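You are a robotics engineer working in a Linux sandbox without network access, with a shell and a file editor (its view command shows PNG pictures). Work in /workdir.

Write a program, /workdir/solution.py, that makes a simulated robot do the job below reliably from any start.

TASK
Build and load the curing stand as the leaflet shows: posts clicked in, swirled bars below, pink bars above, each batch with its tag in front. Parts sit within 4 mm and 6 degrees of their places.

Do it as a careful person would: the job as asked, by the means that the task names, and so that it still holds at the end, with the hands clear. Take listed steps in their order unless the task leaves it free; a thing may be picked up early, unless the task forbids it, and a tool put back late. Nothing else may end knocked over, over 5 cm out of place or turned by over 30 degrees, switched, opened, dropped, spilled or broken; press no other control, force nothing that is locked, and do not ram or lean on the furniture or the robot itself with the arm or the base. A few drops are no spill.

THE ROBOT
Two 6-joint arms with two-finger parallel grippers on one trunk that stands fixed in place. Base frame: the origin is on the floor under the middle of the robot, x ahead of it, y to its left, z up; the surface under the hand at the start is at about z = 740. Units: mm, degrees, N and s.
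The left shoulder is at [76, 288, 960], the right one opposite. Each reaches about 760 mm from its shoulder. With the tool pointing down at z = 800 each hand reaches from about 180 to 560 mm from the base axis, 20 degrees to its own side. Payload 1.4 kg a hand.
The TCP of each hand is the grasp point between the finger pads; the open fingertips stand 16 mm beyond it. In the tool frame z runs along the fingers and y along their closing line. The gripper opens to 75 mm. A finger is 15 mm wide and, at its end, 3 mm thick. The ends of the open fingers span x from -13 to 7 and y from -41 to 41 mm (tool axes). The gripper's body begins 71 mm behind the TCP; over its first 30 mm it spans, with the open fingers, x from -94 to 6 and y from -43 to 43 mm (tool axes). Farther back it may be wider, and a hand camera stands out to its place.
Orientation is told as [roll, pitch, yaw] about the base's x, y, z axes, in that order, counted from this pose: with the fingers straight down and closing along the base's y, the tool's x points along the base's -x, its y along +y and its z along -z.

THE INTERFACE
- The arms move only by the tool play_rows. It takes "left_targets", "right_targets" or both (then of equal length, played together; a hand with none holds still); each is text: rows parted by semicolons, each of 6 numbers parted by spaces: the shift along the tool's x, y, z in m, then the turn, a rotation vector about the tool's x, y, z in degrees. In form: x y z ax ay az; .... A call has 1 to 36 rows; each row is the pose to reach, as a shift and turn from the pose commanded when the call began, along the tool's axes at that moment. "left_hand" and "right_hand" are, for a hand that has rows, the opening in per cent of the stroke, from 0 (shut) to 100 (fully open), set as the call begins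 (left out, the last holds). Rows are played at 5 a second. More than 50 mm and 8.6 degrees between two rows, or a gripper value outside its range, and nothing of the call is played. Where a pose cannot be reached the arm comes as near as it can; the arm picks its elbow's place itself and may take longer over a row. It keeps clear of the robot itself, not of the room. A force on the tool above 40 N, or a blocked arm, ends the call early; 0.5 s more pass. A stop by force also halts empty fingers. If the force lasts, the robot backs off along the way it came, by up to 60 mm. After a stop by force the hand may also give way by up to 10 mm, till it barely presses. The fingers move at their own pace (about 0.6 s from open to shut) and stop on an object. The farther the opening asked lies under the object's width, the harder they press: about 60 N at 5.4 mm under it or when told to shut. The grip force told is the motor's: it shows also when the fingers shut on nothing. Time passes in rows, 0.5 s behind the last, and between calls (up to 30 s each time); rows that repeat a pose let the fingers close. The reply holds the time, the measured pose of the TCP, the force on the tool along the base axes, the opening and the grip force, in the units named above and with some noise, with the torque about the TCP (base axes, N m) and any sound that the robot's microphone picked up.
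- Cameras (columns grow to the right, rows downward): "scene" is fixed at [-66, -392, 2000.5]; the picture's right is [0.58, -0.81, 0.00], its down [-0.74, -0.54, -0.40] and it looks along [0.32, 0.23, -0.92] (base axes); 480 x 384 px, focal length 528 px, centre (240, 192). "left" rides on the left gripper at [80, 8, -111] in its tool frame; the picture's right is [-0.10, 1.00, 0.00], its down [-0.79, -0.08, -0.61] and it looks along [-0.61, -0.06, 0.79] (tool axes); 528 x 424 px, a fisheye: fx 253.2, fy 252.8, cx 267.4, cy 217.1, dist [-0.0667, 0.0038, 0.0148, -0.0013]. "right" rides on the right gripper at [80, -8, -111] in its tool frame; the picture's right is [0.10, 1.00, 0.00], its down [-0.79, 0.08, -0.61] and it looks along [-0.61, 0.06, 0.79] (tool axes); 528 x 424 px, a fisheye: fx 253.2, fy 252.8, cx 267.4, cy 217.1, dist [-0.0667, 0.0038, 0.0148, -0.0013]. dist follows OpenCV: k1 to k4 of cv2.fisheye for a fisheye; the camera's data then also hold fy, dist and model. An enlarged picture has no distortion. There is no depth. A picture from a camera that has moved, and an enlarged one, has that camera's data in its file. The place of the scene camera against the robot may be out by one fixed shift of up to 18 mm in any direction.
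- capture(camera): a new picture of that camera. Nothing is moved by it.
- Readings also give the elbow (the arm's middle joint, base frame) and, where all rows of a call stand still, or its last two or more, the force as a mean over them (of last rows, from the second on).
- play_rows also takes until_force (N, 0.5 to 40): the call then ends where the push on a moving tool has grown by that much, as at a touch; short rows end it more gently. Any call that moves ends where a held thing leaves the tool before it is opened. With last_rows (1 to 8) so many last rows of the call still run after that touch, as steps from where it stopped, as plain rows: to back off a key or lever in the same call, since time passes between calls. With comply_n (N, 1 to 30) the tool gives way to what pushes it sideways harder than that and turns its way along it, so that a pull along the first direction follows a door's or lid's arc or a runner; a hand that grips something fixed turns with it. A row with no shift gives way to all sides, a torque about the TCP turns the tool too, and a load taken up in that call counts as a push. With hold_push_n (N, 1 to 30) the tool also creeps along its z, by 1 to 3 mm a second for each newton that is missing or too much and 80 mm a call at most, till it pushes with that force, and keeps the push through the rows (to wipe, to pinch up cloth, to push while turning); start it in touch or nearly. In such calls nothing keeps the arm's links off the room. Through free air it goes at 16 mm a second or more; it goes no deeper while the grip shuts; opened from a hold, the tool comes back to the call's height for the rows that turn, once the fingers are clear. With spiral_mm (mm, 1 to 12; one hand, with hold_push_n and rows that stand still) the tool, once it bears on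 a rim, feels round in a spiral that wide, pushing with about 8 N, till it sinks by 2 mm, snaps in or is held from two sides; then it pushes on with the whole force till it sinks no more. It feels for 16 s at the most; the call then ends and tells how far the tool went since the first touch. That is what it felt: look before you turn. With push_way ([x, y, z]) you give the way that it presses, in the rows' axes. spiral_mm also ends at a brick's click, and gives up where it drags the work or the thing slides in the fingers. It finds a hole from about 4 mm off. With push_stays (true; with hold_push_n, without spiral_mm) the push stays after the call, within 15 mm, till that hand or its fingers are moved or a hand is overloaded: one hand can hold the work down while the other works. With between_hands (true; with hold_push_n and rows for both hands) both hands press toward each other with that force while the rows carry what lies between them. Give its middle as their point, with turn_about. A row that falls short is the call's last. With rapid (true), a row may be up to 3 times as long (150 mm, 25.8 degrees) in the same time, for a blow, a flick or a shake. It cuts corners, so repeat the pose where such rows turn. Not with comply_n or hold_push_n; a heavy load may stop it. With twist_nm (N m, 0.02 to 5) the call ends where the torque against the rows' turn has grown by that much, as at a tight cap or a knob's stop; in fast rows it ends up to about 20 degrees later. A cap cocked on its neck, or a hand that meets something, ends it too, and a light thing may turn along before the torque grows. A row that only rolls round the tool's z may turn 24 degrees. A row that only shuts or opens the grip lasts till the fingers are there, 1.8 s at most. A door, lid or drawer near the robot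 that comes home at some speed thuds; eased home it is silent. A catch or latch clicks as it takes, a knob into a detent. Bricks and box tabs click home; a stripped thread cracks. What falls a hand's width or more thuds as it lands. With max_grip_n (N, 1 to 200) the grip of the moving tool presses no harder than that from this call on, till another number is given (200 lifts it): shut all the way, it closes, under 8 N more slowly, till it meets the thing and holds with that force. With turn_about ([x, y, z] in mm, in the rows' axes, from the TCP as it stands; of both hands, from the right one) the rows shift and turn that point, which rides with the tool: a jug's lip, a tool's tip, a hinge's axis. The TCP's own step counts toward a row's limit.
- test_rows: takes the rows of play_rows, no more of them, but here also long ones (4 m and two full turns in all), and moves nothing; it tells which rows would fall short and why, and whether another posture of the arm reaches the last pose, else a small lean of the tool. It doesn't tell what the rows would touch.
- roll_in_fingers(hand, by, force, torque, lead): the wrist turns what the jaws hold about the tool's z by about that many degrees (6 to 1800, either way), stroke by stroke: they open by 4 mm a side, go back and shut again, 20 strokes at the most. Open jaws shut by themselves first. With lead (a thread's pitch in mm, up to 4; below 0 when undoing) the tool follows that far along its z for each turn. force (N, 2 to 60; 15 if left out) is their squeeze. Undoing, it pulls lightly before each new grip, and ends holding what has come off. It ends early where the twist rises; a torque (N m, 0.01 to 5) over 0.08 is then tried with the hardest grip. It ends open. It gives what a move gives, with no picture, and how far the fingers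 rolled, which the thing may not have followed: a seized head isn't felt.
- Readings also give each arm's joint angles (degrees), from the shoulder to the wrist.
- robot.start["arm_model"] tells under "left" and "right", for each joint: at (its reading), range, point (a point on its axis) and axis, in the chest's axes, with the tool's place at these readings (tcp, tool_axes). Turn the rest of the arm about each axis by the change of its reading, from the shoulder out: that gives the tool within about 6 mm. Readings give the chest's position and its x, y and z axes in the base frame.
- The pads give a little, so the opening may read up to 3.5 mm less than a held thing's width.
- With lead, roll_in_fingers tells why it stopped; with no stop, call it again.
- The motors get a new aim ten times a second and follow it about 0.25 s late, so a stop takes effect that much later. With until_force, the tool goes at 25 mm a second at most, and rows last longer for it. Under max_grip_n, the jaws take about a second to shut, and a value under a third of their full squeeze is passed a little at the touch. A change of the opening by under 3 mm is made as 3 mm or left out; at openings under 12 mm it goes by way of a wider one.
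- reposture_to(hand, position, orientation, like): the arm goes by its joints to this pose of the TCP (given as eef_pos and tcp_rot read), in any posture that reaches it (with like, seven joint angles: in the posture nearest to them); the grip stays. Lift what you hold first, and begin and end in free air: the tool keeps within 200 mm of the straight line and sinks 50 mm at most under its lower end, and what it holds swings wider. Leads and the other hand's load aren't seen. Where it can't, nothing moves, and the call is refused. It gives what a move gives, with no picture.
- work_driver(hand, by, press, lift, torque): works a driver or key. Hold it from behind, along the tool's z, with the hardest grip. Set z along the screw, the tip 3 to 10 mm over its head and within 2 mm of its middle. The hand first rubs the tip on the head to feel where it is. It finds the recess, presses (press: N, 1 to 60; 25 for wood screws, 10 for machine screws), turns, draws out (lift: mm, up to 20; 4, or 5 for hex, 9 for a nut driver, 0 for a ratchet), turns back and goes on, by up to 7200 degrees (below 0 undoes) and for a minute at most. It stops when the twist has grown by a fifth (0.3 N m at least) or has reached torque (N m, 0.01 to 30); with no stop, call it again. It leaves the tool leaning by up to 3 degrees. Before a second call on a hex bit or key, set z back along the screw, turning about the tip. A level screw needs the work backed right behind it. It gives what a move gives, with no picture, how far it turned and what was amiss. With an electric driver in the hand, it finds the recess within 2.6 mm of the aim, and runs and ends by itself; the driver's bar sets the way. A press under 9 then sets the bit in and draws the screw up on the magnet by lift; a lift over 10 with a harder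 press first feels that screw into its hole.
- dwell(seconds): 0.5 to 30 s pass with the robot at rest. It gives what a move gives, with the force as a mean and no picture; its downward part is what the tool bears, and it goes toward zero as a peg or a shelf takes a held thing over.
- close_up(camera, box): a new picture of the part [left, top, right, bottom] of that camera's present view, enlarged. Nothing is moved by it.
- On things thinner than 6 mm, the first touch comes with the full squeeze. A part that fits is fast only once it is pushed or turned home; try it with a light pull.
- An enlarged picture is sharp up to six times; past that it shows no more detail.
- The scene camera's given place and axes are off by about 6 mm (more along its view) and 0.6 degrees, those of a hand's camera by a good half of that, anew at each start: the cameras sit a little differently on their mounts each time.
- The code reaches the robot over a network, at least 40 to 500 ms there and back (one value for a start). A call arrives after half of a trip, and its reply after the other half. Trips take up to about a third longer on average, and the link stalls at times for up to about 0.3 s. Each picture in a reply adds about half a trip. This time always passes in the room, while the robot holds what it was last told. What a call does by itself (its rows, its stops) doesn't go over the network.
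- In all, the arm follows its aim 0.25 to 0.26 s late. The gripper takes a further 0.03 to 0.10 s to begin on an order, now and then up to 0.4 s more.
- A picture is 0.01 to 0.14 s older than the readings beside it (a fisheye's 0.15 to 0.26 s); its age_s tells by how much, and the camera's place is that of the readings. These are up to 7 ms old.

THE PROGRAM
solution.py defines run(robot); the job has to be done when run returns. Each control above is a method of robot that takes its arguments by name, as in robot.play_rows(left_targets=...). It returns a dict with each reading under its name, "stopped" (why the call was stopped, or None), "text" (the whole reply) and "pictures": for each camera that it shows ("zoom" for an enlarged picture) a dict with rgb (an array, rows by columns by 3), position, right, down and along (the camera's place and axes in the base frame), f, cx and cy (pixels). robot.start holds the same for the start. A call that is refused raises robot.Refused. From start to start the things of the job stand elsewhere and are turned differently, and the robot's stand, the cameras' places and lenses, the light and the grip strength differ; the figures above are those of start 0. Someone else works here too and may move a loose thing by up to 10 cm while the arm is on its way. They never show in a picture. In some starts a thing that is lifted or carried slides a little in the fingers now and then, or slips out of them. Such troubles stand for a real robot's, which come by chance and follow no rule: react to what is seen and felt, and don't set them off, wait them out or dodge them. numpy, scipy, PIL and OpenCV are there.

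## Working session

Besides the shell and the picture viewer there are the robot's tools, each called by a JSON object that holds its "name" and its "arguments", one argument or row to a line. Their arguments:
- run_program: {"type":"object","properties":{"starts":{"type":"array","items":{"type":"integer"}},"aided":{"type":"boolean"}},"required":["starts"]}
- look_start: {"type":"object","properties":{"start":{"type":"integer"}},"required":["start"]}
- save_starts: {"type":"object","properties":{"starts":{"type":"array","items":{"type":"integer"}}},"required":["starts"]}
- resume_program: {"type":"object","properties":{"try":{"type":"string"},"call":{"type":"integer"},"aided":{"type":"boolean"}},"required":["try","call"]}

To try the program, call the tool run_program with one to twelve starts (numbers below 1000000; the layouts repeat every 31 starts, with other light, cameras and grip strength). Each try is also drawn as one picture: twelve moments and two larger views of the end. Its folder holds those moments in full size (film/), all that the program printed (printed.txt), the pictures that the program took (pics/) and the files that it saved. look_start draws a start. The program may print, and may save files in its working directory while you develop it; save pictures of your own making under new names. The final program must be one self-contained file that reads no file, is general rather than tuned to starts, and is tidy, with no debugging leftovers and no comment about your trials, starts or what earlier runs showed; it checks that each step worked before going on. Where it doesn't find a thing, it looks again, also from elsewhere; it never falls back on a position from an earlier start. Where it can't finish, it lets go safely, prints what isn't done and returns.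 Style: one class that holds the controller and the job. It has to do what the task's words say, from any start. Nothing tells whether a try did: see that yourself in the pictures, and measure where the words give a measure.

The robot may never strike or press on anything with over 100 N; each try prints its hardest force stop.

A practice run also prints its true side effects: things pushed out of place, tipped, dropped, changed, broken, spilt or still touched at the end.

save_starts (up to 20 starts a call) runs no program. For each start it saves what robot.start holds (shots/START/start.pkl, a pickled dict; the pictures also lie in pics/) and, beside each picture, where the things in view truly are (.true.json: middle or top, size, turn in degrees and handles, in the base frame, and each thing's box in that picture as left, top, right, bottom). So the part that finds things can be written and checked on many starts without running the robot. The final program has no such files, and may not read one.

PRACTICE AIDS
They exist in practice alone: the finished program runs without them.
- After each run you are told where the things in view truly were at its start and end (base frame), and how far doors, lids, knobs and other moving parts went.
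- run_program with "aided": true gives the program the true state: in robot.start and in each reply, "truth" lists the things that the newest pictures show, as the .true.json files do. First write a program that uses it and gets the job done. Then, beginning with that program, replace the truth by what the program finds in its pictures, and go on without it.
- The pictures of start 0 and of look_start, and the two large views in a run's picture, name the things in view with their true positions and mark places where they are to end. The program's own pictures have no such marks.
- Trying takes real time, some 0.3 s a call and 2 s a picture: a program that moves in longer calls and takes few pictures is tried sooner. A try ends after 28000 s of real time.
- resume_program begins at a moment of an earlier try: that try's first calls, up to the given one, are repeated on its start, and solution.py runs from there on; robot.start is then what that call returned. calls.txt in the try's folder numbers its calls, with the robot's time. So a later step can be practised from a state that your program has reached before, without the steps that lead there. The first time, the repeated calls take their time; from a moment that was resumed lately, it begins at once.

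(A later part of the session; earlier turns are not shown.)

```bash
cd /workdir && cat parts/c_seeing.py
```

```text
# ---------------------------------------------------------------- the controller and the job

# What the filter holds for an arm: joint offsets, their change with reach and height, a shift of the
# shoulder, a turn of the tool, and a rest that holds only near the latest picture.
ARM_SPREAD = np.r_[0.7, [2.0] * 5, [0.3] * 6, 2, 2, 3, [0.3] * 3, [1.3] * 3, [0.3] * 3]
ARM_STATES = len(ARM_SPREAD)
LYING = np.array([1, 1, 0.003, 0.001, 0.001, 0.2])      # relative freedom of a thing on a level support
MAP_STEP = 2.0
STIFFNESS = np.array([80, 80, 80, 12, 12, 12])          # of the joints, in N m per radian
PULSE_GAIN = 0.6        # a pulse moves a joint by this share of what it asks beyond the friction
LOST_AIM = np.diag(np.array([3, 3, 3, 0.7, 0.7, 0.7]) ** 2)     # doubt about the commanded pose at the start or after a stop
REACHES = (22, 5, 4, 3, 2, 2, 2)        # pixels scanned in the rounds of a fit; the first is a rough search

REST = {hand: pose((300, 420 * SIDE[hand], 970), DOWN) for hand in SIDE}
# How a part is handled: its width between the fingers, its weight, the grip's height in its frame and force, how far
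# the fingers rise to clear it, how deep it sits, how far its underside lies below its origin, the room wanted round the
# fingers, the miss allowed over its seat, how far it may be off when seen anew where it stood and in the fingers,
# the steps in which its seat is sought, and whether its seat is so narrow that it takes enlarged pictures.
BAR_STYLE = Bag(width=28, weight=1.3, height=13, force=30, clear=42, depth=9, foot=BAR[2], room=4,
                slack=np.array([0.9, 0.7, 2.5, 1.5, 1.2, 0.6]), spread=np.array([2.5, 2.5, 0.75, 0.25, 0.25, 2]),
                play=np.array([2, 0.4, 3, 0.4, 2.5, 0.4]), stride=(2.2, 1.2), narrow=False)
TAG_STYLE = Bag(width=50, weight=0, height=13, force=15, clear=34, depth=12, foot=TAG[2], room=2.5,
                slack=np.array([0.3, 0.35, 2.5, 1.5, 1.5, 0.5]), spread=np.array([1.5, 1.5, 0.3, 0.3, 2, 1.5]),
                play=np.array([0.03, 0.4, 3, 1.5, 2.5, 0.4]), stride=(0.35, 0.5), narrow=True)
FACE_STYLE = Bag(**{**vars(TAG_STYLE), 'width': 3, 'force': 10})      # a tag held by its faces, not by its edges
STYLES = {'swirled bar': BAR_STYLE, 'pink bar': BAR_STYLE, 'swirl tag': TAG_STYLE, 'rose tag': TAG_STYLE,
          'post': Bag(width=16, weight=0.15, height=POST_BODY - 18, force=200, clear=60, depth=PEG_DOWN, foot=PEG_DOWN, room=4,
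                      slack=np.array([0.6, 0.5, 2.5, 1.5, 1.5, 4]), spread=np.array([1.5, 1.5, 0.2, 0.1, 0.1, 0.01]),
                      play=np.array([0.03, 0.4, 3, 0.3, 0.25, 0.01]), stride=(0.7, 0.9), narrow=True),
          'green shelf': Bag(width=16, weight=2.0, height=14, force=200, clear=30, depth=PEG_UP, foot=0, room=1.5,
                             slack=np.array([0.45, 0.45, 2.5, 0.6, 1.2, 0.2]), spread=None,
                             play=np.array([2, 0.5, 2.5, 1, 2.5, 0.5]), stride=(0.6, 0.8), narrow=False)}
# The share of its outline that has to be borne out for a part to count as seen.
PROOF = {'swirled bar': 0.7, 'pink bar': 0.5, 'swirl tag': 0.7, 'rose tag': 0.6, 'post': 0.55, 'green shelf': 0.66}
PARTS = {'swirled bar': 6, 'swirl tag': 1, 'post': 4, 'green shelf': 1, 'pink bar': 6, 'rose tag': 1}
BATCH = {'left': 'swirled bar', 'right': 'pink bar'}
GRASP_SLACK = np.array([1.0, 1.0, 2.0, 1.5, 1.5, 1.2])
POST_LEAN, POST_SHORT = 15.0, 0.8       # a post lands leaning ahead by this angle, this far short of the hole's middle
BAR_AHEAD = 1.0         # a bar is lined up so far ahead, since it draws back as it comes down
SEARCH = np.array([(0, 0), (1, 0), (-1, 0), (2, 0), (-2, 0), (0, 1), (0, -1), (1, -1), (-1, 1), (1, 1), (-1, -1), (0, 0)])
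CAGE = 7.0              # an opening within which a tag is free but cannot topple
HOVER = 4.0             # height over a seat's mouth at which a part is lined up


class Trouble(Exception):
    """A step did not work out; missing is the part, if any, that has to be looked for."""

    def __init__(self, message, missing=None):
        super().__init__(message)
        self.missing = missing


class Job:
    def __init__(self, robot):
        self.robot, self.reply = robot, robot.start
        self.aim = {hand: self.reading(hand) for hand in SIDE}
        self.nominal_mount = {hand: inv(self.reading(hand)) @ self.camera_pose(robot.start['pictures'][hand])
                              for hand in SIDE}
        self.mount = dict(self.nominal_mount)
        self.last_look = dict(self.aim)
        self.aim_doubt = {hand: LOST_AIM for hand in SIDE}
        self.stickiness = {hand: np.array([0.15, 0.05, 0, 0, 0, 0]) for hand in SIDE}
        self.parts, self.task = [], Bag(hand='right')
        self.bottom, self.green, self.rack = self.marks = [
            self.new_part(kind) for kind in ('bottom shelf', 'green shelf', 'rack')]
        self.table = Bag(T=None, number=len(self.marks))
        self.cov = np.diag(np.r_[ARM_SPREAD, ARM_SPREAD, np.zeros(6 * len(self.marks) + 6)] ** 2)
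        self.state = np.zeros(len(self.cov))
        self.keep_out = [(np.eye(4), np.array([((0, -2000, 0), (2000, 2000, TABLE - 1))]))]

    def new_part(self, kind, T=None):
        """T is the part's pose, grip its pose in the hand that holds it, seat its pose on the base that carries it."""
        self.parts.append(Bag(kind=kind, style=STYLES.get(kind), T=T, hand=None, grip=None, base=None, seat=None,
                              stripes=None, done=False, number=len(self.parts)))
        return self.parts[-1]

    # ------------------------------------------------------------ where the hands truly are

    def reading(self, hand):
        turn = Rotation.from_euler('xyz', self.reply[hand + '_tcp_rot'], degrees=True).as_matrix()
        return pose(self.reply[hand + '_eef_pos'], turn @ DOWN)

    def angles(self, hand):
        swing, lift, _, elbow, pitch, sway, roll = self.reply[hand + '_joint angles']
        return np.array([-SIDE[hand] * swing, lift, elbow, pitch, SIDE[hand] * (sway - 90), SIDE[hand] * roll])

    def opening(self, hand):
        return self.reply[hand + '_opening']

    @staticmethod
    def camera_pose(picture):
        u, _, vt = np.linalg.svd(np.c_[picture['right'], picture['down'], picture['along']])
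        return pose(picture['position'], u @ vt)

    def arm_states(self, hand):
        return np.arange(ARM_STATES) + ARM_STATES * (hand == 'right')

    def mark_states(self, mark):
        return np.arange(6) + 2 * ARM_STATES + 6 * mark.number

    def error_rows(self, hand, read):
        """The matrix that turns the filter's state into the step from a read pose to the true one."""
        J = chain(hand, joints(hand, read))[1]
        reach = (np.hypot(*(read[:2, 3] - shoulder(hand)[:2])) - 400) / 150
        rows = np.zeros((6, len(self.state)))
        rows[:, self.arm_states(hand)] = np.c_[J, J[:, 1:4] * reach, J[:, 1:4] * (read[2, 3] - 900) / 100,
                                               np.eye(6)[:, :3], np.eye(6)[:, 3:] @ read[:3, :3], np.eye(6)]
        return rows

    def true_pose(self, hand, read=None):
        read = self.reading(hand) if read is None else read
        return nudged(read, self.error_rows(hand, read) @ self.state)

    def read_pose(self, hand, T):
        """What the arm reads when the tool is truly at T."""
        read = T
        for _ in range(3):
            read = nudged(read, offset(self.true_pose(hand, read), T))
        return read

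    def doubt(self, mark, spread, afresh=False):
        """Widens the filter's doubt about a landmark's pose; afresh drops all it knew of it."""
        k = self.mark_states(mark)
        if afresh:
            self.cov[k], self.cov[:, k] = 0, 0
        self.cov[k, k] += np.asarray(spread) ** 2

    def pin_table(self):
        """Gives the table the frame of the bottom shelf as it lies now, so that what is learnt later moves both alike."""
        source = np.arange(len(self.state))
        source[self.mark_states(self.table)] = self.mark_states(self.bottom)
        self.table.T, self.cov = self.bottom.T, self.cov[np.ix_(source, source)]

    # ------------------------------------------------------------ seeing

    def view_from(self, hand, picture):
        gains = white_balance(picture['rgb'])
        return Bag(hand=hand, read=self.reading(hand), tool=self.true_pose(hand), mount=self.mount[hand], gains=gains,
                   opening=self.opening(hand), image=softened(picture['rgb']) * gains, lens=picture)

    def enlarged(self, view, point):
        """The view's surroundings of a point, three times as large."""
        u, v = (int(n) for n in np.clip(pixels_of(view, point), 88, np.array(view.image.shape[1::-1]) - 88))
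        picture = self.robot.close_up(camera=view.hand, box=[u - 88, v - 88, u + 88, v + 88])['pictures']['zoom']
        mount = view.mount @ pose(R=(inv(self.camera_pose(view.lens)) @ self.camera_pose(picture))[:3, :3])
        return Bag(**{**vars(view), 'mount': mount, 'image': softened(picture['rgb']) * view.gains, 'lens': picture})

    def capture(self, hand):
        return self.view_from(hand, self.robot.capture(camera=hand)['pictures'][hand])

    def look(self, hand):
        view = self.capture(hand)
        self.register(view)
        return view

    def calibrate(self, views):
        """Finds where a camera sits on its hand from the outline of the fingers."""
        nominal = mount = self.nominal_mount[views[0].hand]
        prior = np.diag(np.array([3, 2, 4, 0.25, 0.25, 0.25]) ** -2.0)
        for reach in (12, 9, 6, 3, 2, 2):
            bare = [Bag(image=view.image, lens=view.lens, tool=np.eye(4), mount=mount) for view in views]
            steps, J = map(np.concatenate, zip(*(self.scan(b, placed(inv(mount), finger_outline(view.opening)), mount, reach)
                                                 for b, view in zip(bare, views))))
            mount = nudged(mount, improvement(steps, -J, prior, offset(nominal, mount))[0])
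        self.mount[views[0].hand] = mount
        for view in views:
            view.mount = mount

    def pose_in(self, view, part):
        if part.hand is None:
            return part.T
        return (view.tool if part.hand == view.hand else self.true_pose(part.hand)) @ part.grip

    def clear_sight(self, view, points, own=None, behind=0.0):
        """Which points show in the view, not hidden by the hand or by a part other than own."""
        eye = (view.tool @ view.mount)[:3, 3]
        clear = in_picture(view, points)
        covers = [(view.tool, hand_boxes(view.opening), 1.5)]
        covers += [(self.pose_in(view, part), BOXES[part.kind], 1.5) for part in self.parts
                   if part is not own and part.T is not None and own is not False]
        for T, boxes, grow in covers:
            back = inv(T)
            clear[clear] = ~crosses(apply(back, points[clear]), apply(back, eye), boxes, grow, behind)
        return clear

    def showing(self, view, part, T):
        """The samples of a part's outline, in its own frame, that the view shows with the part at T."""
        eye = apply(inv(T), (view.tool @ view.mount)[:3, 3])
        rows = outline(part.kind, eye)
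        if part.stripes is not None:
            rows = np.r_[rows[np.abs(rows[:, 4]) < 0.5], part.stripes]
        if part.kind != 'post':
            rows = rows[~crosses(rows[:, :3], eye, BOXES[part.kind], -0.5)]
        return rows[self.clear_sight(view, apply(T, rows[:, :3]), part, 3.0)]

    def find_foot(self, view, bar):
        """Corrects the grip of a bar that still stands on the table: its near end begins at the outermost edge."""
        T, (x, _, z) = view.tool @ bar.grip, BAR
        T[2, 3] = TABLE + np.abs(T[2, :3]) @ BAR
        steps, J = self.scan(self.enlarged(view, apply(T, (-x, 0, -z))), line((-x, -10, -z), (-x, 10, -z), (-1, 0, -1), ANY, 1), T, 27)
        peak = peaks(np.median(steps, 0)[None])[0]
        pixels = (np.nonzero(peak >= min(8, peak.max()))[0][-1] - len(peak) // 2) / 2
        shift = pixels / (J[:, :3].mean(0) @ T[:3, 0])
        self.note('foot', T[2, 3] - (view.tool @ bar.grip)[2, 3], shift)
        bar.grip = inv(view.tool) @ T @ pose((shift if abs(shift) < 5 else 0, 0, 0))

    def learn_stripes(self, view, bar):
        """Takes the stripes of a held bar as its outline, in place of the cross edges that they look like."""
        T, (x, _, z), rows = view.tool @ bar.grip, BAR, []
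        for y, sense in product((-9, -3, 3, 9), (-1, 1)):
            rows += [line((-x, y, 2 - z), (-x, y, z - 3), (0, 0, sense), BRIGHT, 0.4), line((3 - x, y, z), (x - 3, y, z), (sense, 0, 0), BRIGHT, 0.5)]
        rows = np.vstack(rows)
        rows[:, 3:6] = 0, 1, 0
        steps = self.scan(view, rows, T, 1)[0]
        rows = rows[(steps.argmax(1) == 3) & (steps[:, 3] > 8) & self.clear_sight(view, apply(T, rows[:, :3]), bar)]
        bar.stripes = rows if len(rows) > 20 else None

    @staticmethod
    def scan(view, rows, T, reach):
        """The colour steps across outline samples placed at T, and their pixels' gradients for a step of T."""
        rows = placed(T, rows)
        steps, gradient = edge_steps(view, rows, reach)
        return steps, lever(rows[:, :3], T[:3, 3], gradient)

    def fit(self, views, part, start, spread, pivot=None):
        """The part's pose by its outline, and the share of that outline which the pictures bear out.

        The spread tells how far it may be from start, along its own axes and turned about its origin or a pivot."""
        root = np.kron(np.eye(2), start[:3, :3]) * spread
        if pivot is not None:
            root[:3, 3:] = np.radians(np.cross(root[3:, 3:].T, start[:3, 3] - pivot)).T
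        T, support, cov = start, 0.0, root @ root.T
        for k, reach in enumerate(REACHES):
            if k in (0, 1, 3):
                shown = [(view, rows) for view in views for rows in [self.showing(view, part, T)] if len(rows)]
            if sum(len(rows) for _, rows in shown) < 12:
                return start, 0.0
            steps, J = map(np.concatenate, zip(*(self.scan(view, rows, T, reach) for view, rows in shown)))
            if k == 0:
                T = nudged(T, consensus(steps, J, cov))
            else:
                T = nudged(T, improvement(steps, J, np.linalg.inv(cov), offset(start, T))[0])
                support = borne_out(steps).mean()
        return T, support

    def top_view(self, view, grid):
        """The view laid onto a grid of points, and where the hand and the picture's rim leave it clear."""
        coarse = grid[::2, ::2]
        clear = self.clear_sight(view, coarse.reshape(-1, 3), False).reshape(coarse.shape[:2]).astype(np.uint8)
        return (cv2.GaussianBlur(sample(view.image, pixels_of(view, grid)), (0, 0), 0.6),
                cv2.erode(clear, None).repeat(2, 0).repeat(2, 1)[:len(grid), :grid.shape[1]])

    def search(self, views, kind, start, span, turns, count=1):
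        """The likeliest poses of a level part within span (x, y) of start, by the outline of its top."""
        rows = placed(pose(R=start[:3, :3]), outline(kind, start[2, :3] * 1e5 + 1e-3))
        rows = rows[rows[:, 2] > rows[:, 2].max() - 2]
        wooden = kind in SHELF_OUTLINE or kind == 'rack'
        radius = int(np.linalg.norm(rows[:, :2], axis=1).max() / MAP_STEP) + 5
        xs, ys = (np.arange(-n, n + 1) * MAP_STEP for n in np.array(span) // MAP_STEP + radius)
        grid = np.stack(np.meshgrid(xs, ys, [rows[:, 2].mean()], indexing='ij'), -1)[:, :, 0] + start[:3, 3]
        edges, seen, tint = 0, 1e-3, np.ones(grid.shape[:2])
        for view in views:
            top, clear = self.top_view(view, grid)
            slope = np.gradient(top, axis=0) + 1j * np.gradient(top, axis=1)
            if wooden:
                step = -slope @ rows[0, 9:]
            else:
                step = (slope ** 2).mean(2) + 1.5 * (slope[..., 0] - slope[..., 2]) ** 2
                tint = np.minimum(tint, np.where(clear, unlike_table(top), 1))
            weight = clear * unit((view.tool @ view.mount)[:3, 3] - grid)[..., 2] ** 4
            edges, seen = edges + weight * step / (np.abs(step) + (12 if wooden else 30)), seen + weight
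        edges, tint = edges / seen, cv2.morphologyEx(tint, cv2.MORPH_CLOSE, np.ones((5, 5)))
        field = cv2.GaussianBlur(np.dstack([edges.real, edges.imag, tint * (seen > 2e-3)]).astype(np.float32), (0, 0), 0.8)
        scores = []
        for turn in turns:
            turned = placed(pose(R=rz(turn)), rows)
            out = unit(turned[:, 6:8])
            way = (out @ [1, 1j]) ** (1 if wooden else 2)
            kernel = np.zeros((2 * radius + 1, 2 * radius + 1, 3), np.float32)
            for shift, value in ((0, np.c_[way.real, way.imag, 0 * way.real]), (-3, [0, 0, 1.5 * (not wooden)]), (4, [0, 0, -1.5 * (not wooden)])):
                np.add.at(kernel, tuple(np.round((turned[:, :2] + shift * out).T / MAP_STEP).astype(int) + radius), value)
            scores.append(cv2.matchTemplate(field, kernel, cv2.TM_CCORR))
        best, which, poses = np.max(scores, 0), np.argmax(scores, 0), []
        for _ in range(count):
            i, j = np.unravel_index(best.argmax(), best.shape)
            poses.append(nudged(start, np.r_[xs[i + radius], ys[j + radius], 0, 0, 0, turns[which[i, j]]]))
            best[max(i - 4, 0):i + 5, max(j - 4, 0):j + 5] = -np.inf
        return poses

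    def register(self, view, guesses=None):
        """Fits the landmarks in a view and updates the filter with them; says which bore the fit out."""
        hand, near = view.hand, self.arm_states(view.hand)[-6:]
        keep = np.exp(-np.linalg.norm(offset(self.last_look[hand], view.read) * [1, 1, 1, 3, 3, 3]) / 120 - 0.03)
        self.last_look[hand] = view.read
        self.state[near] *= keep
        self.cov[near] *= keep
        self.cov[:, near] *= keep
        self.cov[near, near] += (1 - keep ** 2) * ARM_SPREAD[-6:] ** 2
        marks = [mark for mark in self.marks if mark.T is not None and mark.hand is None]
        for mark in marks:
            self.doubt(mark, (0.05 if mark is self.rack else 0.15) * LYING)
        marks, G, before, step, after, support = self.agree(view, marks, guesses or {}, 0.3)
        if not marks:
            bars = [part for part in self.parts if part.base is self.table and part.T is not None and 'bar' in part.kind]
            bars.sort(key=lambda bar: -len(self.showing(view, bar, bar.T)))
            marks, G, before, step, after, support = self.agree(view, bars[:3], {}, 0.55)
        gain = self.cov @ G.T @ np.linalg.inv(before)
        self.state += gain @ step
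        self.cov -= gain @ (before - after) @ gain.T
        for mark in self.marks + [self.table]:
            k = self.mark_states(mark)
            if mark.T is not None:
                mark.T, self.state[k] = nudged(mark.T, self.state[k]), 0
        self.carry_along()
        view.tool = nudged(view.read, G[:6] @ (self.state - gain @ step) + step[:6])
        view.support = {mark.kind: share for mark, share in zip(marks, support)}

    def carry_along(self):
        for part in self.parts[len(self.marks):]:
            if part.base is not None and part.T is not None:
                part.T = part.base.T @ part.seat

    def agree(self, view, marks, guesses, least):
        """Aligns the view with those of the parts that it bears out; a part that is no landmark counts as roughly known."""
        while True:
            G, noise = self.error_rows(view.hand, view.read), [0.15, 0.15, 0.15, 0.06, 0.06, 0.06]
            for mark in marks:
                if mark.number < len(self.marks):
                    G, noise = np.r_[G, np.eye(len(self.state))[self.mark_states(mark)]], noise + [0.05] * 3 + [0.02] * 3
                else:
                    rows = riding(mark.T[:3, 3] - self.table.T[:3, 3]) @ np.eye(len(self.state))[self.mark_states(self.table)]
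                    G, noise = np.r_[G, rows], noise + [2, 2, 0.2, 0.1, 0.1, 1]
            before = G @ self.cov @ G.T + np.diag(np.square(noise))
            step, after, support = self.align(view, marks, guesses, before)
            if min(support, default=1) >= least:
                return marks, G, before, step, after, support
            marks = [mark for mark, share in zip(marks, support) if share >= least]

    def align(self, view, marks, guesses, before):
        """The steps of the tool and the landmarks that best explain a view, their covariance and support."""
        expected, prior = self.error_rows(view.hand, view.read) @ self.state, np.linalg.inv(before)
        step = np.concatenate([np.zeros(6)] + [offset(m.T, guesses.get(m.kind, m.T)) for m in marks])
        for k, reach in enumerate((9, 7, 5) + REACHES[1:] if guesses else REACHES):
            view.tool = nudged(view.read, expected + step[:6])
            poses = [nudged(mark.T, step[6 * i + 6:6 * i + 12]) for i, mark in enumerate(marks)]
            if k in (0, 1, 3):
                shown = [self.showing(view, mark, T) for mark, T in zip(marks, poses)]
            used = [i for i, rows in enumerate(shown) if len(rows) >= 25]
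            if not used:
                return 0 * step, before, [0.0] * len(marks)
            scans = [self.scan(view, shown[i], poses[i], reach) for i in used]
            steps, own = map(np.concatenate, zip(*scans))
            owner = np.repeat(used, [len(shown[i]) for i in used])
            arms = np.array([T[:3, 3] - view.tool[:3, 3] for T in poses])[owner]
            J = np.hstack([-own - np.c_[0 * arms, np.radians(np.cross(arms, own[:, :3]))]]
                          + [own * (owner == i)[:, None] for i in range(len(marks))])
            if reach == REACHES[0]:
                step = step + consensus(steps, J, before)
            else:
                change, after = improvement(steps, J, prior, step)
                step = step + change
        return step, after, [borne_out(steps)[owner == i].mean() if i in used else 0.0 for i in range(len(marks))]

    def colours(self, views, T, points):
        """The colours, from all views that show them, of points given in the frame T."""
        points = apply(T, points)
        return np.concatenate([sample(v.image, pixels_of(v, points)[None])[0][self.clear_sight(v, points, False)]
                               for v in views])

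    def find_shelves(self, view):
        """Poses for the shelves that a view shows well, told apart by their end blocks."""
        guesses = {}
        ends = [(x, y, SHELF_TOP) for x in range(-24, 25, 8) for y in (-158, -150, 150, 158)]
        for T in self.search([view], 'green shelf', pose((380, 0, TABLE)), (220, 260), np.arange(-21, 22, 3), 14):
            T, support = self.fit([view], self.green, T, [4, 4, 5, 2, 2, 1.5])
            dots = self.colours([view], T, ends)
            for kind, fits in (('green shelf', dots[:, 1] > dots[:, 0] + 12), ('bottom shelf', dots[:, 0] > dots[:, 2] + 45)):
                if len(dots) < 7 or support < 0.45 or fits.mean() < 0.75:
                    continue
                score = support * len(self.showing(view, self.green, T)) ** 0.5
                if score > guesses.get(kind, (0, None))[0]:
                    guesses[kind] = score, T
        return {kind: T for kind, (_, T) in guesses.items()}

    def adopt(self, view, guesses):
        """Registers a view from guessed poses; a landmark that is new or far from its place starts afresh."""
        for mark in self.marks:
            if mark.kind in guesses:
                T = guesses[mark.kind]
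                allowed = 8 + 4 * np.sqrt((lambda G: (G @ self.cov @ G.T).diagonal())(self.error_rows(view.hand, view.read))[:3].sum())
                if mark.T is None or np.linalg.norm(offset(mark.T, T)[:2]) > allowed:
                    mark.T = pose((*T[:2, 3], TABLE + (RACK[2] if mark is self.rack else 0)), rz(heading(T)))
                    self.doubt(mark, 50 * LYING, afresh=True)
        self.register(view, guesses)

    def find_rack(self, view):
        start = pose((*apply(self.bottom.T, (120, 0, 0))[:2], TABLE + RACK[2]))
        fits = [self.fit([view], self.rack, T, 9 * LYING) for T in self.search([view], 'rack', start, (70, 120), np.arange(-15, 16, 2), 4)]
        T, support = max(fits, key=lambda fit: fit[1])
        return {'rack': T} if support > 0.5 else {}

    def occupied(self, points, but=None):
        """Whether one of the points lies in a known part."""
        return any(inside(points, part.T, BOXES[part.kind]).any() for part in self.parts
                   if part is not but and part.T is not None and part.hand is None)

    def candidates(self, views, kind, start, span, spread):
        """(support, kind, pose) of what is shaped like a bar or a tag near start and is no known part, best first."""
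        half, found = BOXES[kind][0, 1], []
        body, top = lattice((8 - half).clip(None, 0), (half - 8).clip(0), 12), lattice((-35, -9, 30), (35, 9, 30), 6)
        shape = Bag(kind='swirled bar' if 'bar' in kind else kind, stripes=None)

        def looks_like(T):
            return soap_kind(self.colours(views, T, top)) if 'bar' in kind else kind

        for T in self.search(views, shape.kind, start, span, np.arange(-90, 90, 6), 100):
            if not self.occupied(apply(T, body)) and looks_like(T):
                T, support = self.fit(views, shape, T, spread)
                if support > PROOF.get(looks_like(T), 1) + 0.08:
                    found.append((support, looks_like(T), T))
        return sorted(found, key=lambda item: -item[0])
```

```bash
cd /workdir && cat parts/d_moving.py parts/e_job.py
```

```text
    # ------------------------------------------------------------ moving

    def note(self, *words):
        pass

    def play(self, hand, aims, opening=None, **options):
        """Commands the tool through the poses, one to a row; False where the robot stopped on the way."""
        skin_points = hand_points(round(max(self.opening(hand), opening or 0)))
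        if opening is not None:
            options[hand + '_hand'] = float(np.clip(opening / 0.75, 0, 100))
        aims = list(aims)
        for _ in range(len(aims) // 12 + 6):
            path = [self.aim[hand]]
            while aims and len(path) <= 36:
                step = offset(path[-1], aims[0])
                share = 1 / (int(max(np.linalg.norm(step[:3]) / 44, np.linalg.norm(step[3:]) / 8.3)) + 1)
                aim = aims.pop(0) if share == 1 else nudged(path[-1], share * step)
                intrusion = np.clip(1 - gap(apply(aim, skin_points), ROBOT), 0, 5)
                path.append(pose((intrusion, 0, 0)) @ aim)
            rows = [offset(np.eye(4), inv(path[0]) @ aim) * [1e-3, 1e-3, 1e-3, 1, 1, 1] for aim in path[1:]]
            options[hand + '_targets'] = ';'.join(' '.join('%.5f' % v for v in row) for row in rows)
            self.reply = self.robot.play_rows(**options)
            short = re.search(r'out of reach.*?row (\d+)', self.reply['text'])
            way = np.linalg.norm(offset(path[0], path[-1]) * [1, 1, 1, 3, 3, 3])
            self.aim[hand], self.aim_doubt[hand] = path[-1], self.aim_doubt[hand] + LOST_AIM * (0.002 + way / 4000)
            if short or self.reply['stopped']:
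                self.aim[hand], self.aim_doubt[hand] = self.reading(hand), 4 * LOST_AIM
            if 'heard' in self.reply['text'] or self.reply['stopped']:
                self.note('STOP', self.reply['stopped'], [l for l in self.reply['text'].split('\n') if 'heard' in l], self.opening(hand))
            self.check_hold(hand)
            if self.reply['stopped']:
                return False
            if short:
                self.note('SHORT', len(path) - 1, [l[55:] for l in self.reply['text'].split('\n') if 'out of reach' in l])
                aims = path[int(short[1]) + 2:] + aims
            if not aims:
                break
        return True

    def check_hold(self, hand):
        part = self.held(hand)
        if part and (self.opening(hand) < 0.5 * part.style.width or 'left the tool' in (self.reply['stopped'] or '')):
            part.T, part.hand = self.true_pose(hand) @ part.grip, None
            raise Trouble('the %s slipped out' % part.kind, part)

    def posture(self, hand, T, least_bend=0.0):
        return joints(hand, self.read_pose(hand, T), least_bend)

    def aim_for(self, hand, q, lead=0.0, push=(0, 0, 0)):
        """The command, led by some degrees, under which the arm rests at q and pushes so with the foot of its load."""
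        part, (T, J), torque = self.held(hand), chain(hand, q), 0
        if part:
            style = part.style
            arm = T[:3, :3] @ apply(part.grip, (0, 0, -style.foot))
            torque = (np.degrees(J[:3].T) @ np.add(push, (0, 0, style.weight)) + J[3:].T @ np.cross(arm, push)) / 1000
        return chain(hand, q + lead + np.degrees(torque / STIFFNESS))[0]

    def correct_aim(self, hand, lack, scatter):
        """Learns where the commanded pose truly is from the degrees by which joints fell short of their places."""
        H, P = np.linalg.inv(chain(hand, self.angles(hand))[1]), self.aim_doubt[hand]
        gain = P @ H.T @ np.linalg.inv(H @ P @ H.T + np.diag(scatter ** 2))
        self.aim[hand], self.aim_doubt[hand] = nudged(self.aim[hand], -gain @ lack), P - gain @ H @ P

    def glide(self, hand, targets, pace=35.0, opening=None, by_joints=False, push=(0, 0, 0)):
        """Moves the tool through true poses, on straight lines or by its joints, leading each by its friction."""
        corners = [self.reading(hand)] + [self.read_pose(hand, T) for T in targets]
        mark, sense, aims = joints(hand, corners[0]), np.zeros(6), []
        for A, B in zip(corners, corners[1:]):
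            step, a, b = offset(A, B), joints(hand, A), joints(hand, B)
            n = int(1.5 * max(np.linalg.norm(step[:3]) / pace, np.linalg.norm(step[3:]) / 6, np.abs(b - a).max() / 7)) + 2
            for u in np.minimum(np.arange(1, n + 2) / n, 1):
                u = u * u * (3 - 2 * u)
                q = a + u * (b - a) if by_joints else joints(hand, nudged(A, step * u))
                moved = np.abs(q - mark) > 0.06
                sense, mark = np.where(moved, np.sign(q - mark), sense), np.where(moved, q, mark)
                aims.append(self.aim_for(hand, q, sense * friction(q), push))
        arrived = self.play(hand, aims, opening)
        self.note('glide', hand, offset(corners[-1], self.reading(hand)), 'q', q, q - self.angles(hand), sense)
        if arrived and by_joints:
            self.correct_aim(hand, q - self.angles(hand), np.where(sense, 0.2, 0.8))
        return arrived

    def misses(self, hand, goal, tip, swing):
        """The miss of a point of the tool from its place in the read pose goal, and the joints' effect on it.

        With swing the sideways miss is taken from the arc that the shoulder alone would describe."""
        now, J = self.reading(hand), chain(hand, self.angles(hand))[1]
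        rows = riding(now[:3, :3] @ tip)
        arc = rows[:3] @ J[:, 1]
        rows[:2] -= swing * np.outer(arc[:2] / arc[2], rows[2])
        return rows @ offset(now, goal), rows @ J

    def pulse(self, hand, step):
        """Turns the joints by a small step with a short pulse, after which friction holds them."""
        q = self.angles(hand)
        pulse = np.sign(step) * (friction(q) + self.stickiness[hand]) + step / PULSE_GAIN
        if not self.play(hand, [self.aim_for(hand, q, pulse)] * 2 + [self.aim_for(hand, q + step)]):
            return False
        lack = (q + step - self.angles(hand)) / PULSE_GAIN
        self.pulsed(hand, q, step, pulse)
        self.correct_aim(hand, lack, np.where(step, 0.3 + 0.5 * np.abs(step), 1.5))
        self.stickiness[hand] = np.clip(self.stickiness[hand] + 0.25 * np.clip(lack * np.sign(step), -0.4, 0.4), -0.4, 0.6)
        return True

    def shoulder_turn(self, hand, q, height):
        """The step of the joints that lifts the tool by the shoulder alone."""
        return np.eye(6)[1] * height / chain(hand, q)[1][2, 1]

    def trim(self, hand, T, slack, tip=PAD, swing=False, pulses=20):
        """Pulses the joints until the tool is at a true pose.

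        All joints make the rough steps; the light ones of the wrist make the fine ones."""
        goal, trace = self.read_pose(hand, T), []
        for _ in range(pulses):
            miss, J = self.misses(hand, goal, tip, swing)
            share = np.abs(miss) / slack
            trace.append('%.1f%s' % (share.max(), 'xyzrpw'[share.argmax()]))
            if share.max() < 1:
                break
            if share[2:5].max() > 1 or np.abs(miss[:2]).max() > 2.2:
                J = J / [[1.5], [1.5], [2], [0.5], [0.5], [0.5]]
                step = np.linalg.solve(J.T @ J + 0.3 * np.eye(6), J.T @ (miss / [1.5, 1.5, 2, 0.5, 0.5, 0.5]))
                step[np.abs(step) < 0.15] = 0
                trace[-1] += '*'
            else:
                step = np.r_[0, 0, 0, np.linalg.solve(J[[0, 1, 5], 3:], (miss * (share > 0.6))[[0, 1, 5]])]
                step[np.abs(step) < 0.3 * np.abs(step).max()] = 0
            if not self.pulse(hand, step / max(np.abs(step).max() / 1.5, 1)):
                break
        self.note('trim', hand, ' '.join(trace), offset(goal, self.reading(hand)), 'st', self.stickiness[hand])

    def pulsed(self, *a):
        pass

    def swung(self, hand, T, height):
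        """The true pose that lies so much higher than T by a turn of the shoulder alone."""
        q = self.posture(hand, T)
        return self.true_pose(hand, chain(hand, q + self.shoulder_turn(hand, q, height))[0])

    def swing(self, hand, height):
        """Raises or lowers the tool by the shoulder alone: friction holds the other joints, so the way is exact."""
        q = self.angles(hand)
        turn = self.shoulder_turn(hand, q, height)
        lead = np.sign(turn) * friction(q)
        return self.play(hand, [self.aim_for(hand, q, lead + u * turn) for u in (0.3, 0.55, 0.75, 0.9, 1, 1)])

    def press(self, hand, q, forces):
        """Pushes straight down from the posture q with one force after the other."""
        return self.play(hand, [self.aim_for(hand, q, push=(0, 0, -force)) for force in forces])

    def set_fingers(self, hand, opening, force=None):
        options = {} if force is None else {'max_grip_n': force}
        self.play(hand, [self.aim[hand]] * (2 if opening else 6), opening, **options)

    # ------------------------------------------------------------ finding a way

    def reaches(self, hand, T, margin=6.0):
        return joint_margin(self.posture(hand, T)) >= margin

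    def obstacles(self, but=None):
        return solids([(part.T, BOXES[part.kind]) for part in self.parts
                       if part.T is not None and part.hand is None and part is not but] + self.keep_out)

    def clearance(self, hand, T, carried, obstacles):
        """How far points carried by the tool at T stay from the table, the robot and the obstacles."""
        points = apply(T, carried)
        room = gap(points, obstacles)
        return min(room, gap(apply(self.read_pose(hand, T), carried), ROBOT)) if points[:, 0].min() < 210 else room

    def route(self, hand, start, goal, carried, obstacles):
        """The corners of a clear and low way by the joints from start to goal; None if there is none.

        It passes higher than a bar stands and keeps 14 mm from everything, except near its ends."""
        ends = [(T[:3, 3], min(self.clearance(hand, T, carried, obstacles) - 2.5, 1.5)) for T in (start, goal)]

        def tool_at(q):
            return self.true_pose(hand, chain(hand, q)[0])

        def passable(a, b):
            step = offset(tool_at(a), tool_at(b))
            n = int(max(np.linalg.norm(step[:3]) / 10, np.linalg.norm(step[3:]) / 4)) + 1
            for k in sorted(range(1, n + 1), key=lambda k: k % 4):
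                T = tool_at(a + (b - a) * k / n)
                needed = min(14, *(least + 0.2 * np.linalg.norm(T[:2, 3] - p[:2]) for p, least in ends))
                if self.clearance(hand, T, carried, obstacles) < needed:
                    return False
            return True

        def lifts(T, height):
            """Postures over T at a height: straight up, or leaning or drawn aside, as far as the arm reaches."""
            outward = unit((T[:3, 3] - shoulder(hand)) * [1, 1, 0])
            ahead, lean = np.eye(6)[0], np.r_[0, 0, 0, np.cross(outward, [0, 0, 1])]
            for step in (0 * lean, 15 * lean, 30 * ahead, -30 * ahead, 30 * lean, 15 * lean - 40 * ahead, 70 * ahead):
                q = self.posture(hand, nudged(raised(T, max(height - T[2, 3], 0)), step), 18).clip(JOINT_LOW, JOINT_HIGH)
                if passable(self.posture(hand, T), q):
                    yield q

        heights = [start[2, 3], goal[2, 3]]
        if np.linalg.norm(offset(start, goal)[:2]) > 40:
            heights += [TABLE + 2 * BAR[2] + 10 - (carried @ T[2, :3]).min() for T in (start, goal)]
        for height in np.arange(min(max(heights), 1000), 1030, 20):
            ups = list(islice(lifts(start, height), 3))
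            for down in islice(lifts(goal, height), 3 if ups else 0):
                for up in ups:
                    if passable(up, down):
                        corners = [start, tool_at(up), tool_at(down), goal]
                        return [B for A, B in zip(corners, corners[1:]) if np.abs(offset(A, B)).max() > 1] or [goal]
        return None

    def held(self, hand):
        return next((part for part in self.parts if part.hand == hand), None)

    @staticmethod
    def loaded_hand(part, grip):
        """Points on the skin of the hand and of the part that it holds."""
        return np.vstack([hand_points(part.style.width)] + [apply(grip, skin(low, high, 14)) for low, high in BOXES[part.kind]])

    def travel(self, hand, goal, opening=None):
        """Takes the tool, with what it holds, round everything to a true pose."""
        other = 'left' if hand == 'right' else 'right'
        if np.linalg.norm(self.true_pose(other)[:3, 3] - REST[other][:3, 3]) > 40 and goal is not REST[hand]:
            self.travel(other, REST[other])
        if opening and opening < self.opening(hand) - 3:
            self.set_fingers(hand, opening)
        part = self.held(hand)
        carried = self.loaded_hand(part, part.grip) if part else hand_points(opening or round(self.opening(hand)))
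        corners = self.route(hand, self.true_pose(hand), goal, carried, self.obstacles())
        if corners is None:
            raise Trouble('the %s hand finds no clear way' % hand)
        if not self.glide(hand, corners, 30 if part else 40, opening, by_joints=True):
            raise Trouble('the %s hand was stopped: %s' % (hand, self.reply['stopped']))
    # ------------------------------------------------------------ finding the parts

    def look_from(self, hand, place, yaw=0.0, tilt=0.0, opening=None):
        """A view from a place, or from the nearest one toward the resting place that the arm reaches."""
        T = pose(place, tool_turn(yaw, tilt))
        for _ in range(40):
            if self.reaches(hand, T, 8):
                break
            T = nudged(T, np.r_[8 * unit((REST[hand][:3, 3] - T[:3, 3]) * [1, 1, 0]), 0, 0, 0])
        self.travel(hand, T, opening)
        return self.capture(hand)

    def survey_shelves(self, hand):
        first = self.view_from(hand, self.robot.start['pictures'][hand])
        first.opening = self.robot.start[hand + '_opening']
        middle = 0.0 if self.bottom.T is None else self.bottom.T[1, 3]
        for x, y in ((340, 50), (320, -70), (320, 160), (400, 50), (270, 50)):
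            view = self.look_from(hand, (x, middle + y * SIDE[hand], 985), opening=75)
            self.calibrate([first, view])
            self.adopt(view, self.find_shelves(view))
            if view.support.get('bottom shelf', 0) > 0.7 and self.green.T is not None:
                return
        raise Trouble('the shelves were not found')

    def survey_rack(self, hand):
        for x, y in ((45, 70), (20, 0), (60, 130)):
            view = self.look_from(hand, (*apply(self.bottom.T, (x, y * SIDE[hand], 0))[:2], 915), tilt=22)
            self.register(view)
            if self.rack.T is None and (guess := self.find_rack(view)):
                self.adopt(view, guess)
            if self.rack.T is not None:
                return view
        raise Trouble('the rack was not found')

    def survey_bars(self, kind, hand):
        """Looks along the table on the hand's side, and further afield while bars are missing."""
        bars, views = [part for part in self.parts if part.kind == kind and not part.done], []
        for bar in bars:
            bar.T = bar.stripes = None
        for y, xs in ((215, (70, -60, -180)), (310, (-150, -30, 70)), (120, (100, -30, -160))):
            for x in xs:
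                place = self.bottom.T[:2, 3] + (x, y * SIDE[hand])
                views.append(self.look_from(hand, (*place, 915 if y > 200 else 960), -80 * SIDE[hand], opening=75))
                self.register(views[-1])
            start = pose((410, self.bottom.T[1, 3] + (y + 35) * SIDE[hand], TABLE + BAR[2]))
            for support, seen, T in self.candidates(views, kind, start, (270, 150), 2.5 * LYING * [1, 1, 1, 1, 1, 5]):
                if bars and seen == kind and not self.occupied(apply(T, lattice(3 - BAR, BAR - 3, 12))):
                    self.note('bar', kind, support, T[:2, 3], heading(T))
                    self.set_at(bars.pop(), self.table, T)
            if not bars:
                return
        raise Trouble('a %s was not found' % kind, bars[0])

    def views_round(self, hand, place, distance):
        """Views toward a place and round it, from farther off or leaning where there is no room or reach above it."""
        bearing = np.degrees(np.arctan2(*(place - shoulder(hand))[1::-1]))
        for x, y, turn in ((0, 0, 0), (0, 70, -45), (0, -70, 45), (70, 0, 0), (-70, 0, 0)):
            tools = (pose(place + (x, y, 0), tool_turn(bearing + turn, tilt)) @ pose((0, 0, -distance - more))
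                     for more, tilt in product((0, 40, 80), (0, -10, 10, -20, 20, 30, 40, 50)))
            tool = next((T for T in tools if self.reaches(hand, T) and self.clearance(hand, T, hand_points(75), self.obstacles()) > 18), None)
            if tool is not None:
                self.travel(hand, tool, None if self.held(hand) else 75)
                yield self.look(hand)

    def refind_mark(self, mark, hand):
        """Looks for a shelf or the rack that has been moved or has fallen."""
        others = [other.T[:3, 3] for other in self.marks if other is not mark]
        levels = [TABLE + (RACK[2] if mark is self.rack else 0)]
        if mark is self.green and mark.T[2, 3] > TABLE + POST_BODY:
            levels.append(TABLE + SHELF_TOP + POST_BODY)
        for view in self.views_round(hand, mark.T[:3, 3], 235):
            if view.support.get(mark.kind, 0) < 0.75:
                trials = [T for z in levels for T in self.search([view], mark.kind, pose((*mark.T[:2, 3], z), rz(heading(mark.T))),
                                                                 (200, 140), np.arange(-45, 46, 3), 14)]
                fits = [(*self.fit([view], mark, T, [4, 4, 3, 1.5, 1.5, 1.5]), T[2, 3]) for T in trials
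                        if np.linalg.norm(others - T[:3, 3], axis=1).min() > 70]
                T, support, z = max(fits, key=lambda fit: fit[1] * len(self.showing(view, mark, fit[0])) ** 0.5, default=(None, 0, 0))
                self.note('refind', mark.kind, support, None if T is None else offset(mark.T, T))
                if support > 0.5:
                    mark.T = pose((*T[:2, 3], z), rz(heading(T)))
                    self.doubt(mark, 50 * LYING, afresh=True)
                    self.carry_along()
                    self.register(view, {mark.kind: T})
            if view.support.get(mark.kind, 0) >= 0.75:
                return
        raise Trouble('the %s was not found again' % mark.kind)

    def refind_part(self, part, hand):
        """Looks for a bar or a tag that has been moved or has fallen: where it was, on the table and on the shelves."""
        if part.base is self.rack:
            return self.refind_mark(self.rack, hand)
        last, views, foot, loose = part.T, [], part.style.foot, (2.5, 2.5, 4, 6, 4, 2.5)
        part.T = part.stripes = None
        grounds = [(self.table, TABLE + foot, (2.5, 2.5, 0.01, 0.01, 1, 2.5))]
        if 'bar' in part.kind:
            grounds += [(shelf, shelf.T[2, 3] + 12 + foot, loose) for shelf in (self.bottom, self.green)]
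        for view in self.views_round(hand, np.r_[last[:2, 3], TABLE + foot], 160):
            views.append(view)
            if len(views) < 3:
                continue
            found = [(*self.fit(views, part, last, loose), part.base)] if part.base else []
            found += [(T, support - 0.08 * (base is not self.table), base) for base, z, spread in grounds
                      for support, kind, T in self.candidates(views, part.kind, pose((*last[:2, 3], z), rz(heading(last))), (150, 150), spread)
                      if kind == part.kind and (base is self.table or (np.abs(apply(inv(base.T), T[:3, 3])[:2]) < (57, 170)).all())]
            T, support, base = max(found, key=lambda item: item[1], default=(None, 0, None))
            self.note('refound', part.kind, support, None if T is None else offset(last, T))
            if support > PROOF[part.kind] + 0.05:
                return self.set_at(part, base, T)
        if 'bar' not in part.kind:
            raise Trouble('the %s was not found again' % part.kind)
        self.survey_bars(part.kind, 'left' if part.kind == BATCH['left'] else 'right')

    def of_kind(self, kind):
        return [part for part in self.parts if part.kind == kind and part.T is not None]

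    @staticmethod
    def set_in(part, base, seat):
        part.T, part.base, part.seat = base.T @ seat, base, seat

    def set_at(self, part, base, T):
        self.set_in(part, base, inv(base.T) @ T)

    def survey(self):
        rack_views = []
        self.rest()
        for hand in ('left', 'right'):
            self.survey_shelves(hand)
            rack_views.append(self.survey_rack(hand))
            if hand == 'left':
                self.pin_table()
                for y in RACK_POSTS:
                    self.set_in(self.new_part('post'), self.rack, pose((0, y, RACK[2] - 2)))
            for _ in POCKETS:
                self.new_part(BATCH[hand])
            self.survey_bars(BATCH[hand], hand)
        seats = [pose((0, y, 15)) for y in RACK_TAGS]
        face = lattice((-1.5, -20, 0), (-1.5, 20, 16), 4)
        seats.sort(key=lambda seat: np.median(self.colours(rack_views, self.rack.T @ seat, face) @ PINK))
        for kind, seat in zip(('swirl tag', 'rose tag'), seats):
            self.set_in(self.new_part(kind), self.rack, seat)
        self.fence()

    def fence(self):
        """Keeps the hands off the leaflet, which leans back behind all the parts, and off the next workplace."""
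        foot = max(self.rack.T[0, 3] + 50, *(part.T[0, 3] + 15 for part in self.parts))
        self.keep_out += [(pose((foot, self.bottom.T[1, 3], TABLE), ry(30)), np.array([((0, -300, 40), (60, 300, 330))], float)),
                         (pose(self.bottom.T[:3, 3]), np.array([((-260, -700, 0), (200, -415, 70))], float))]
```

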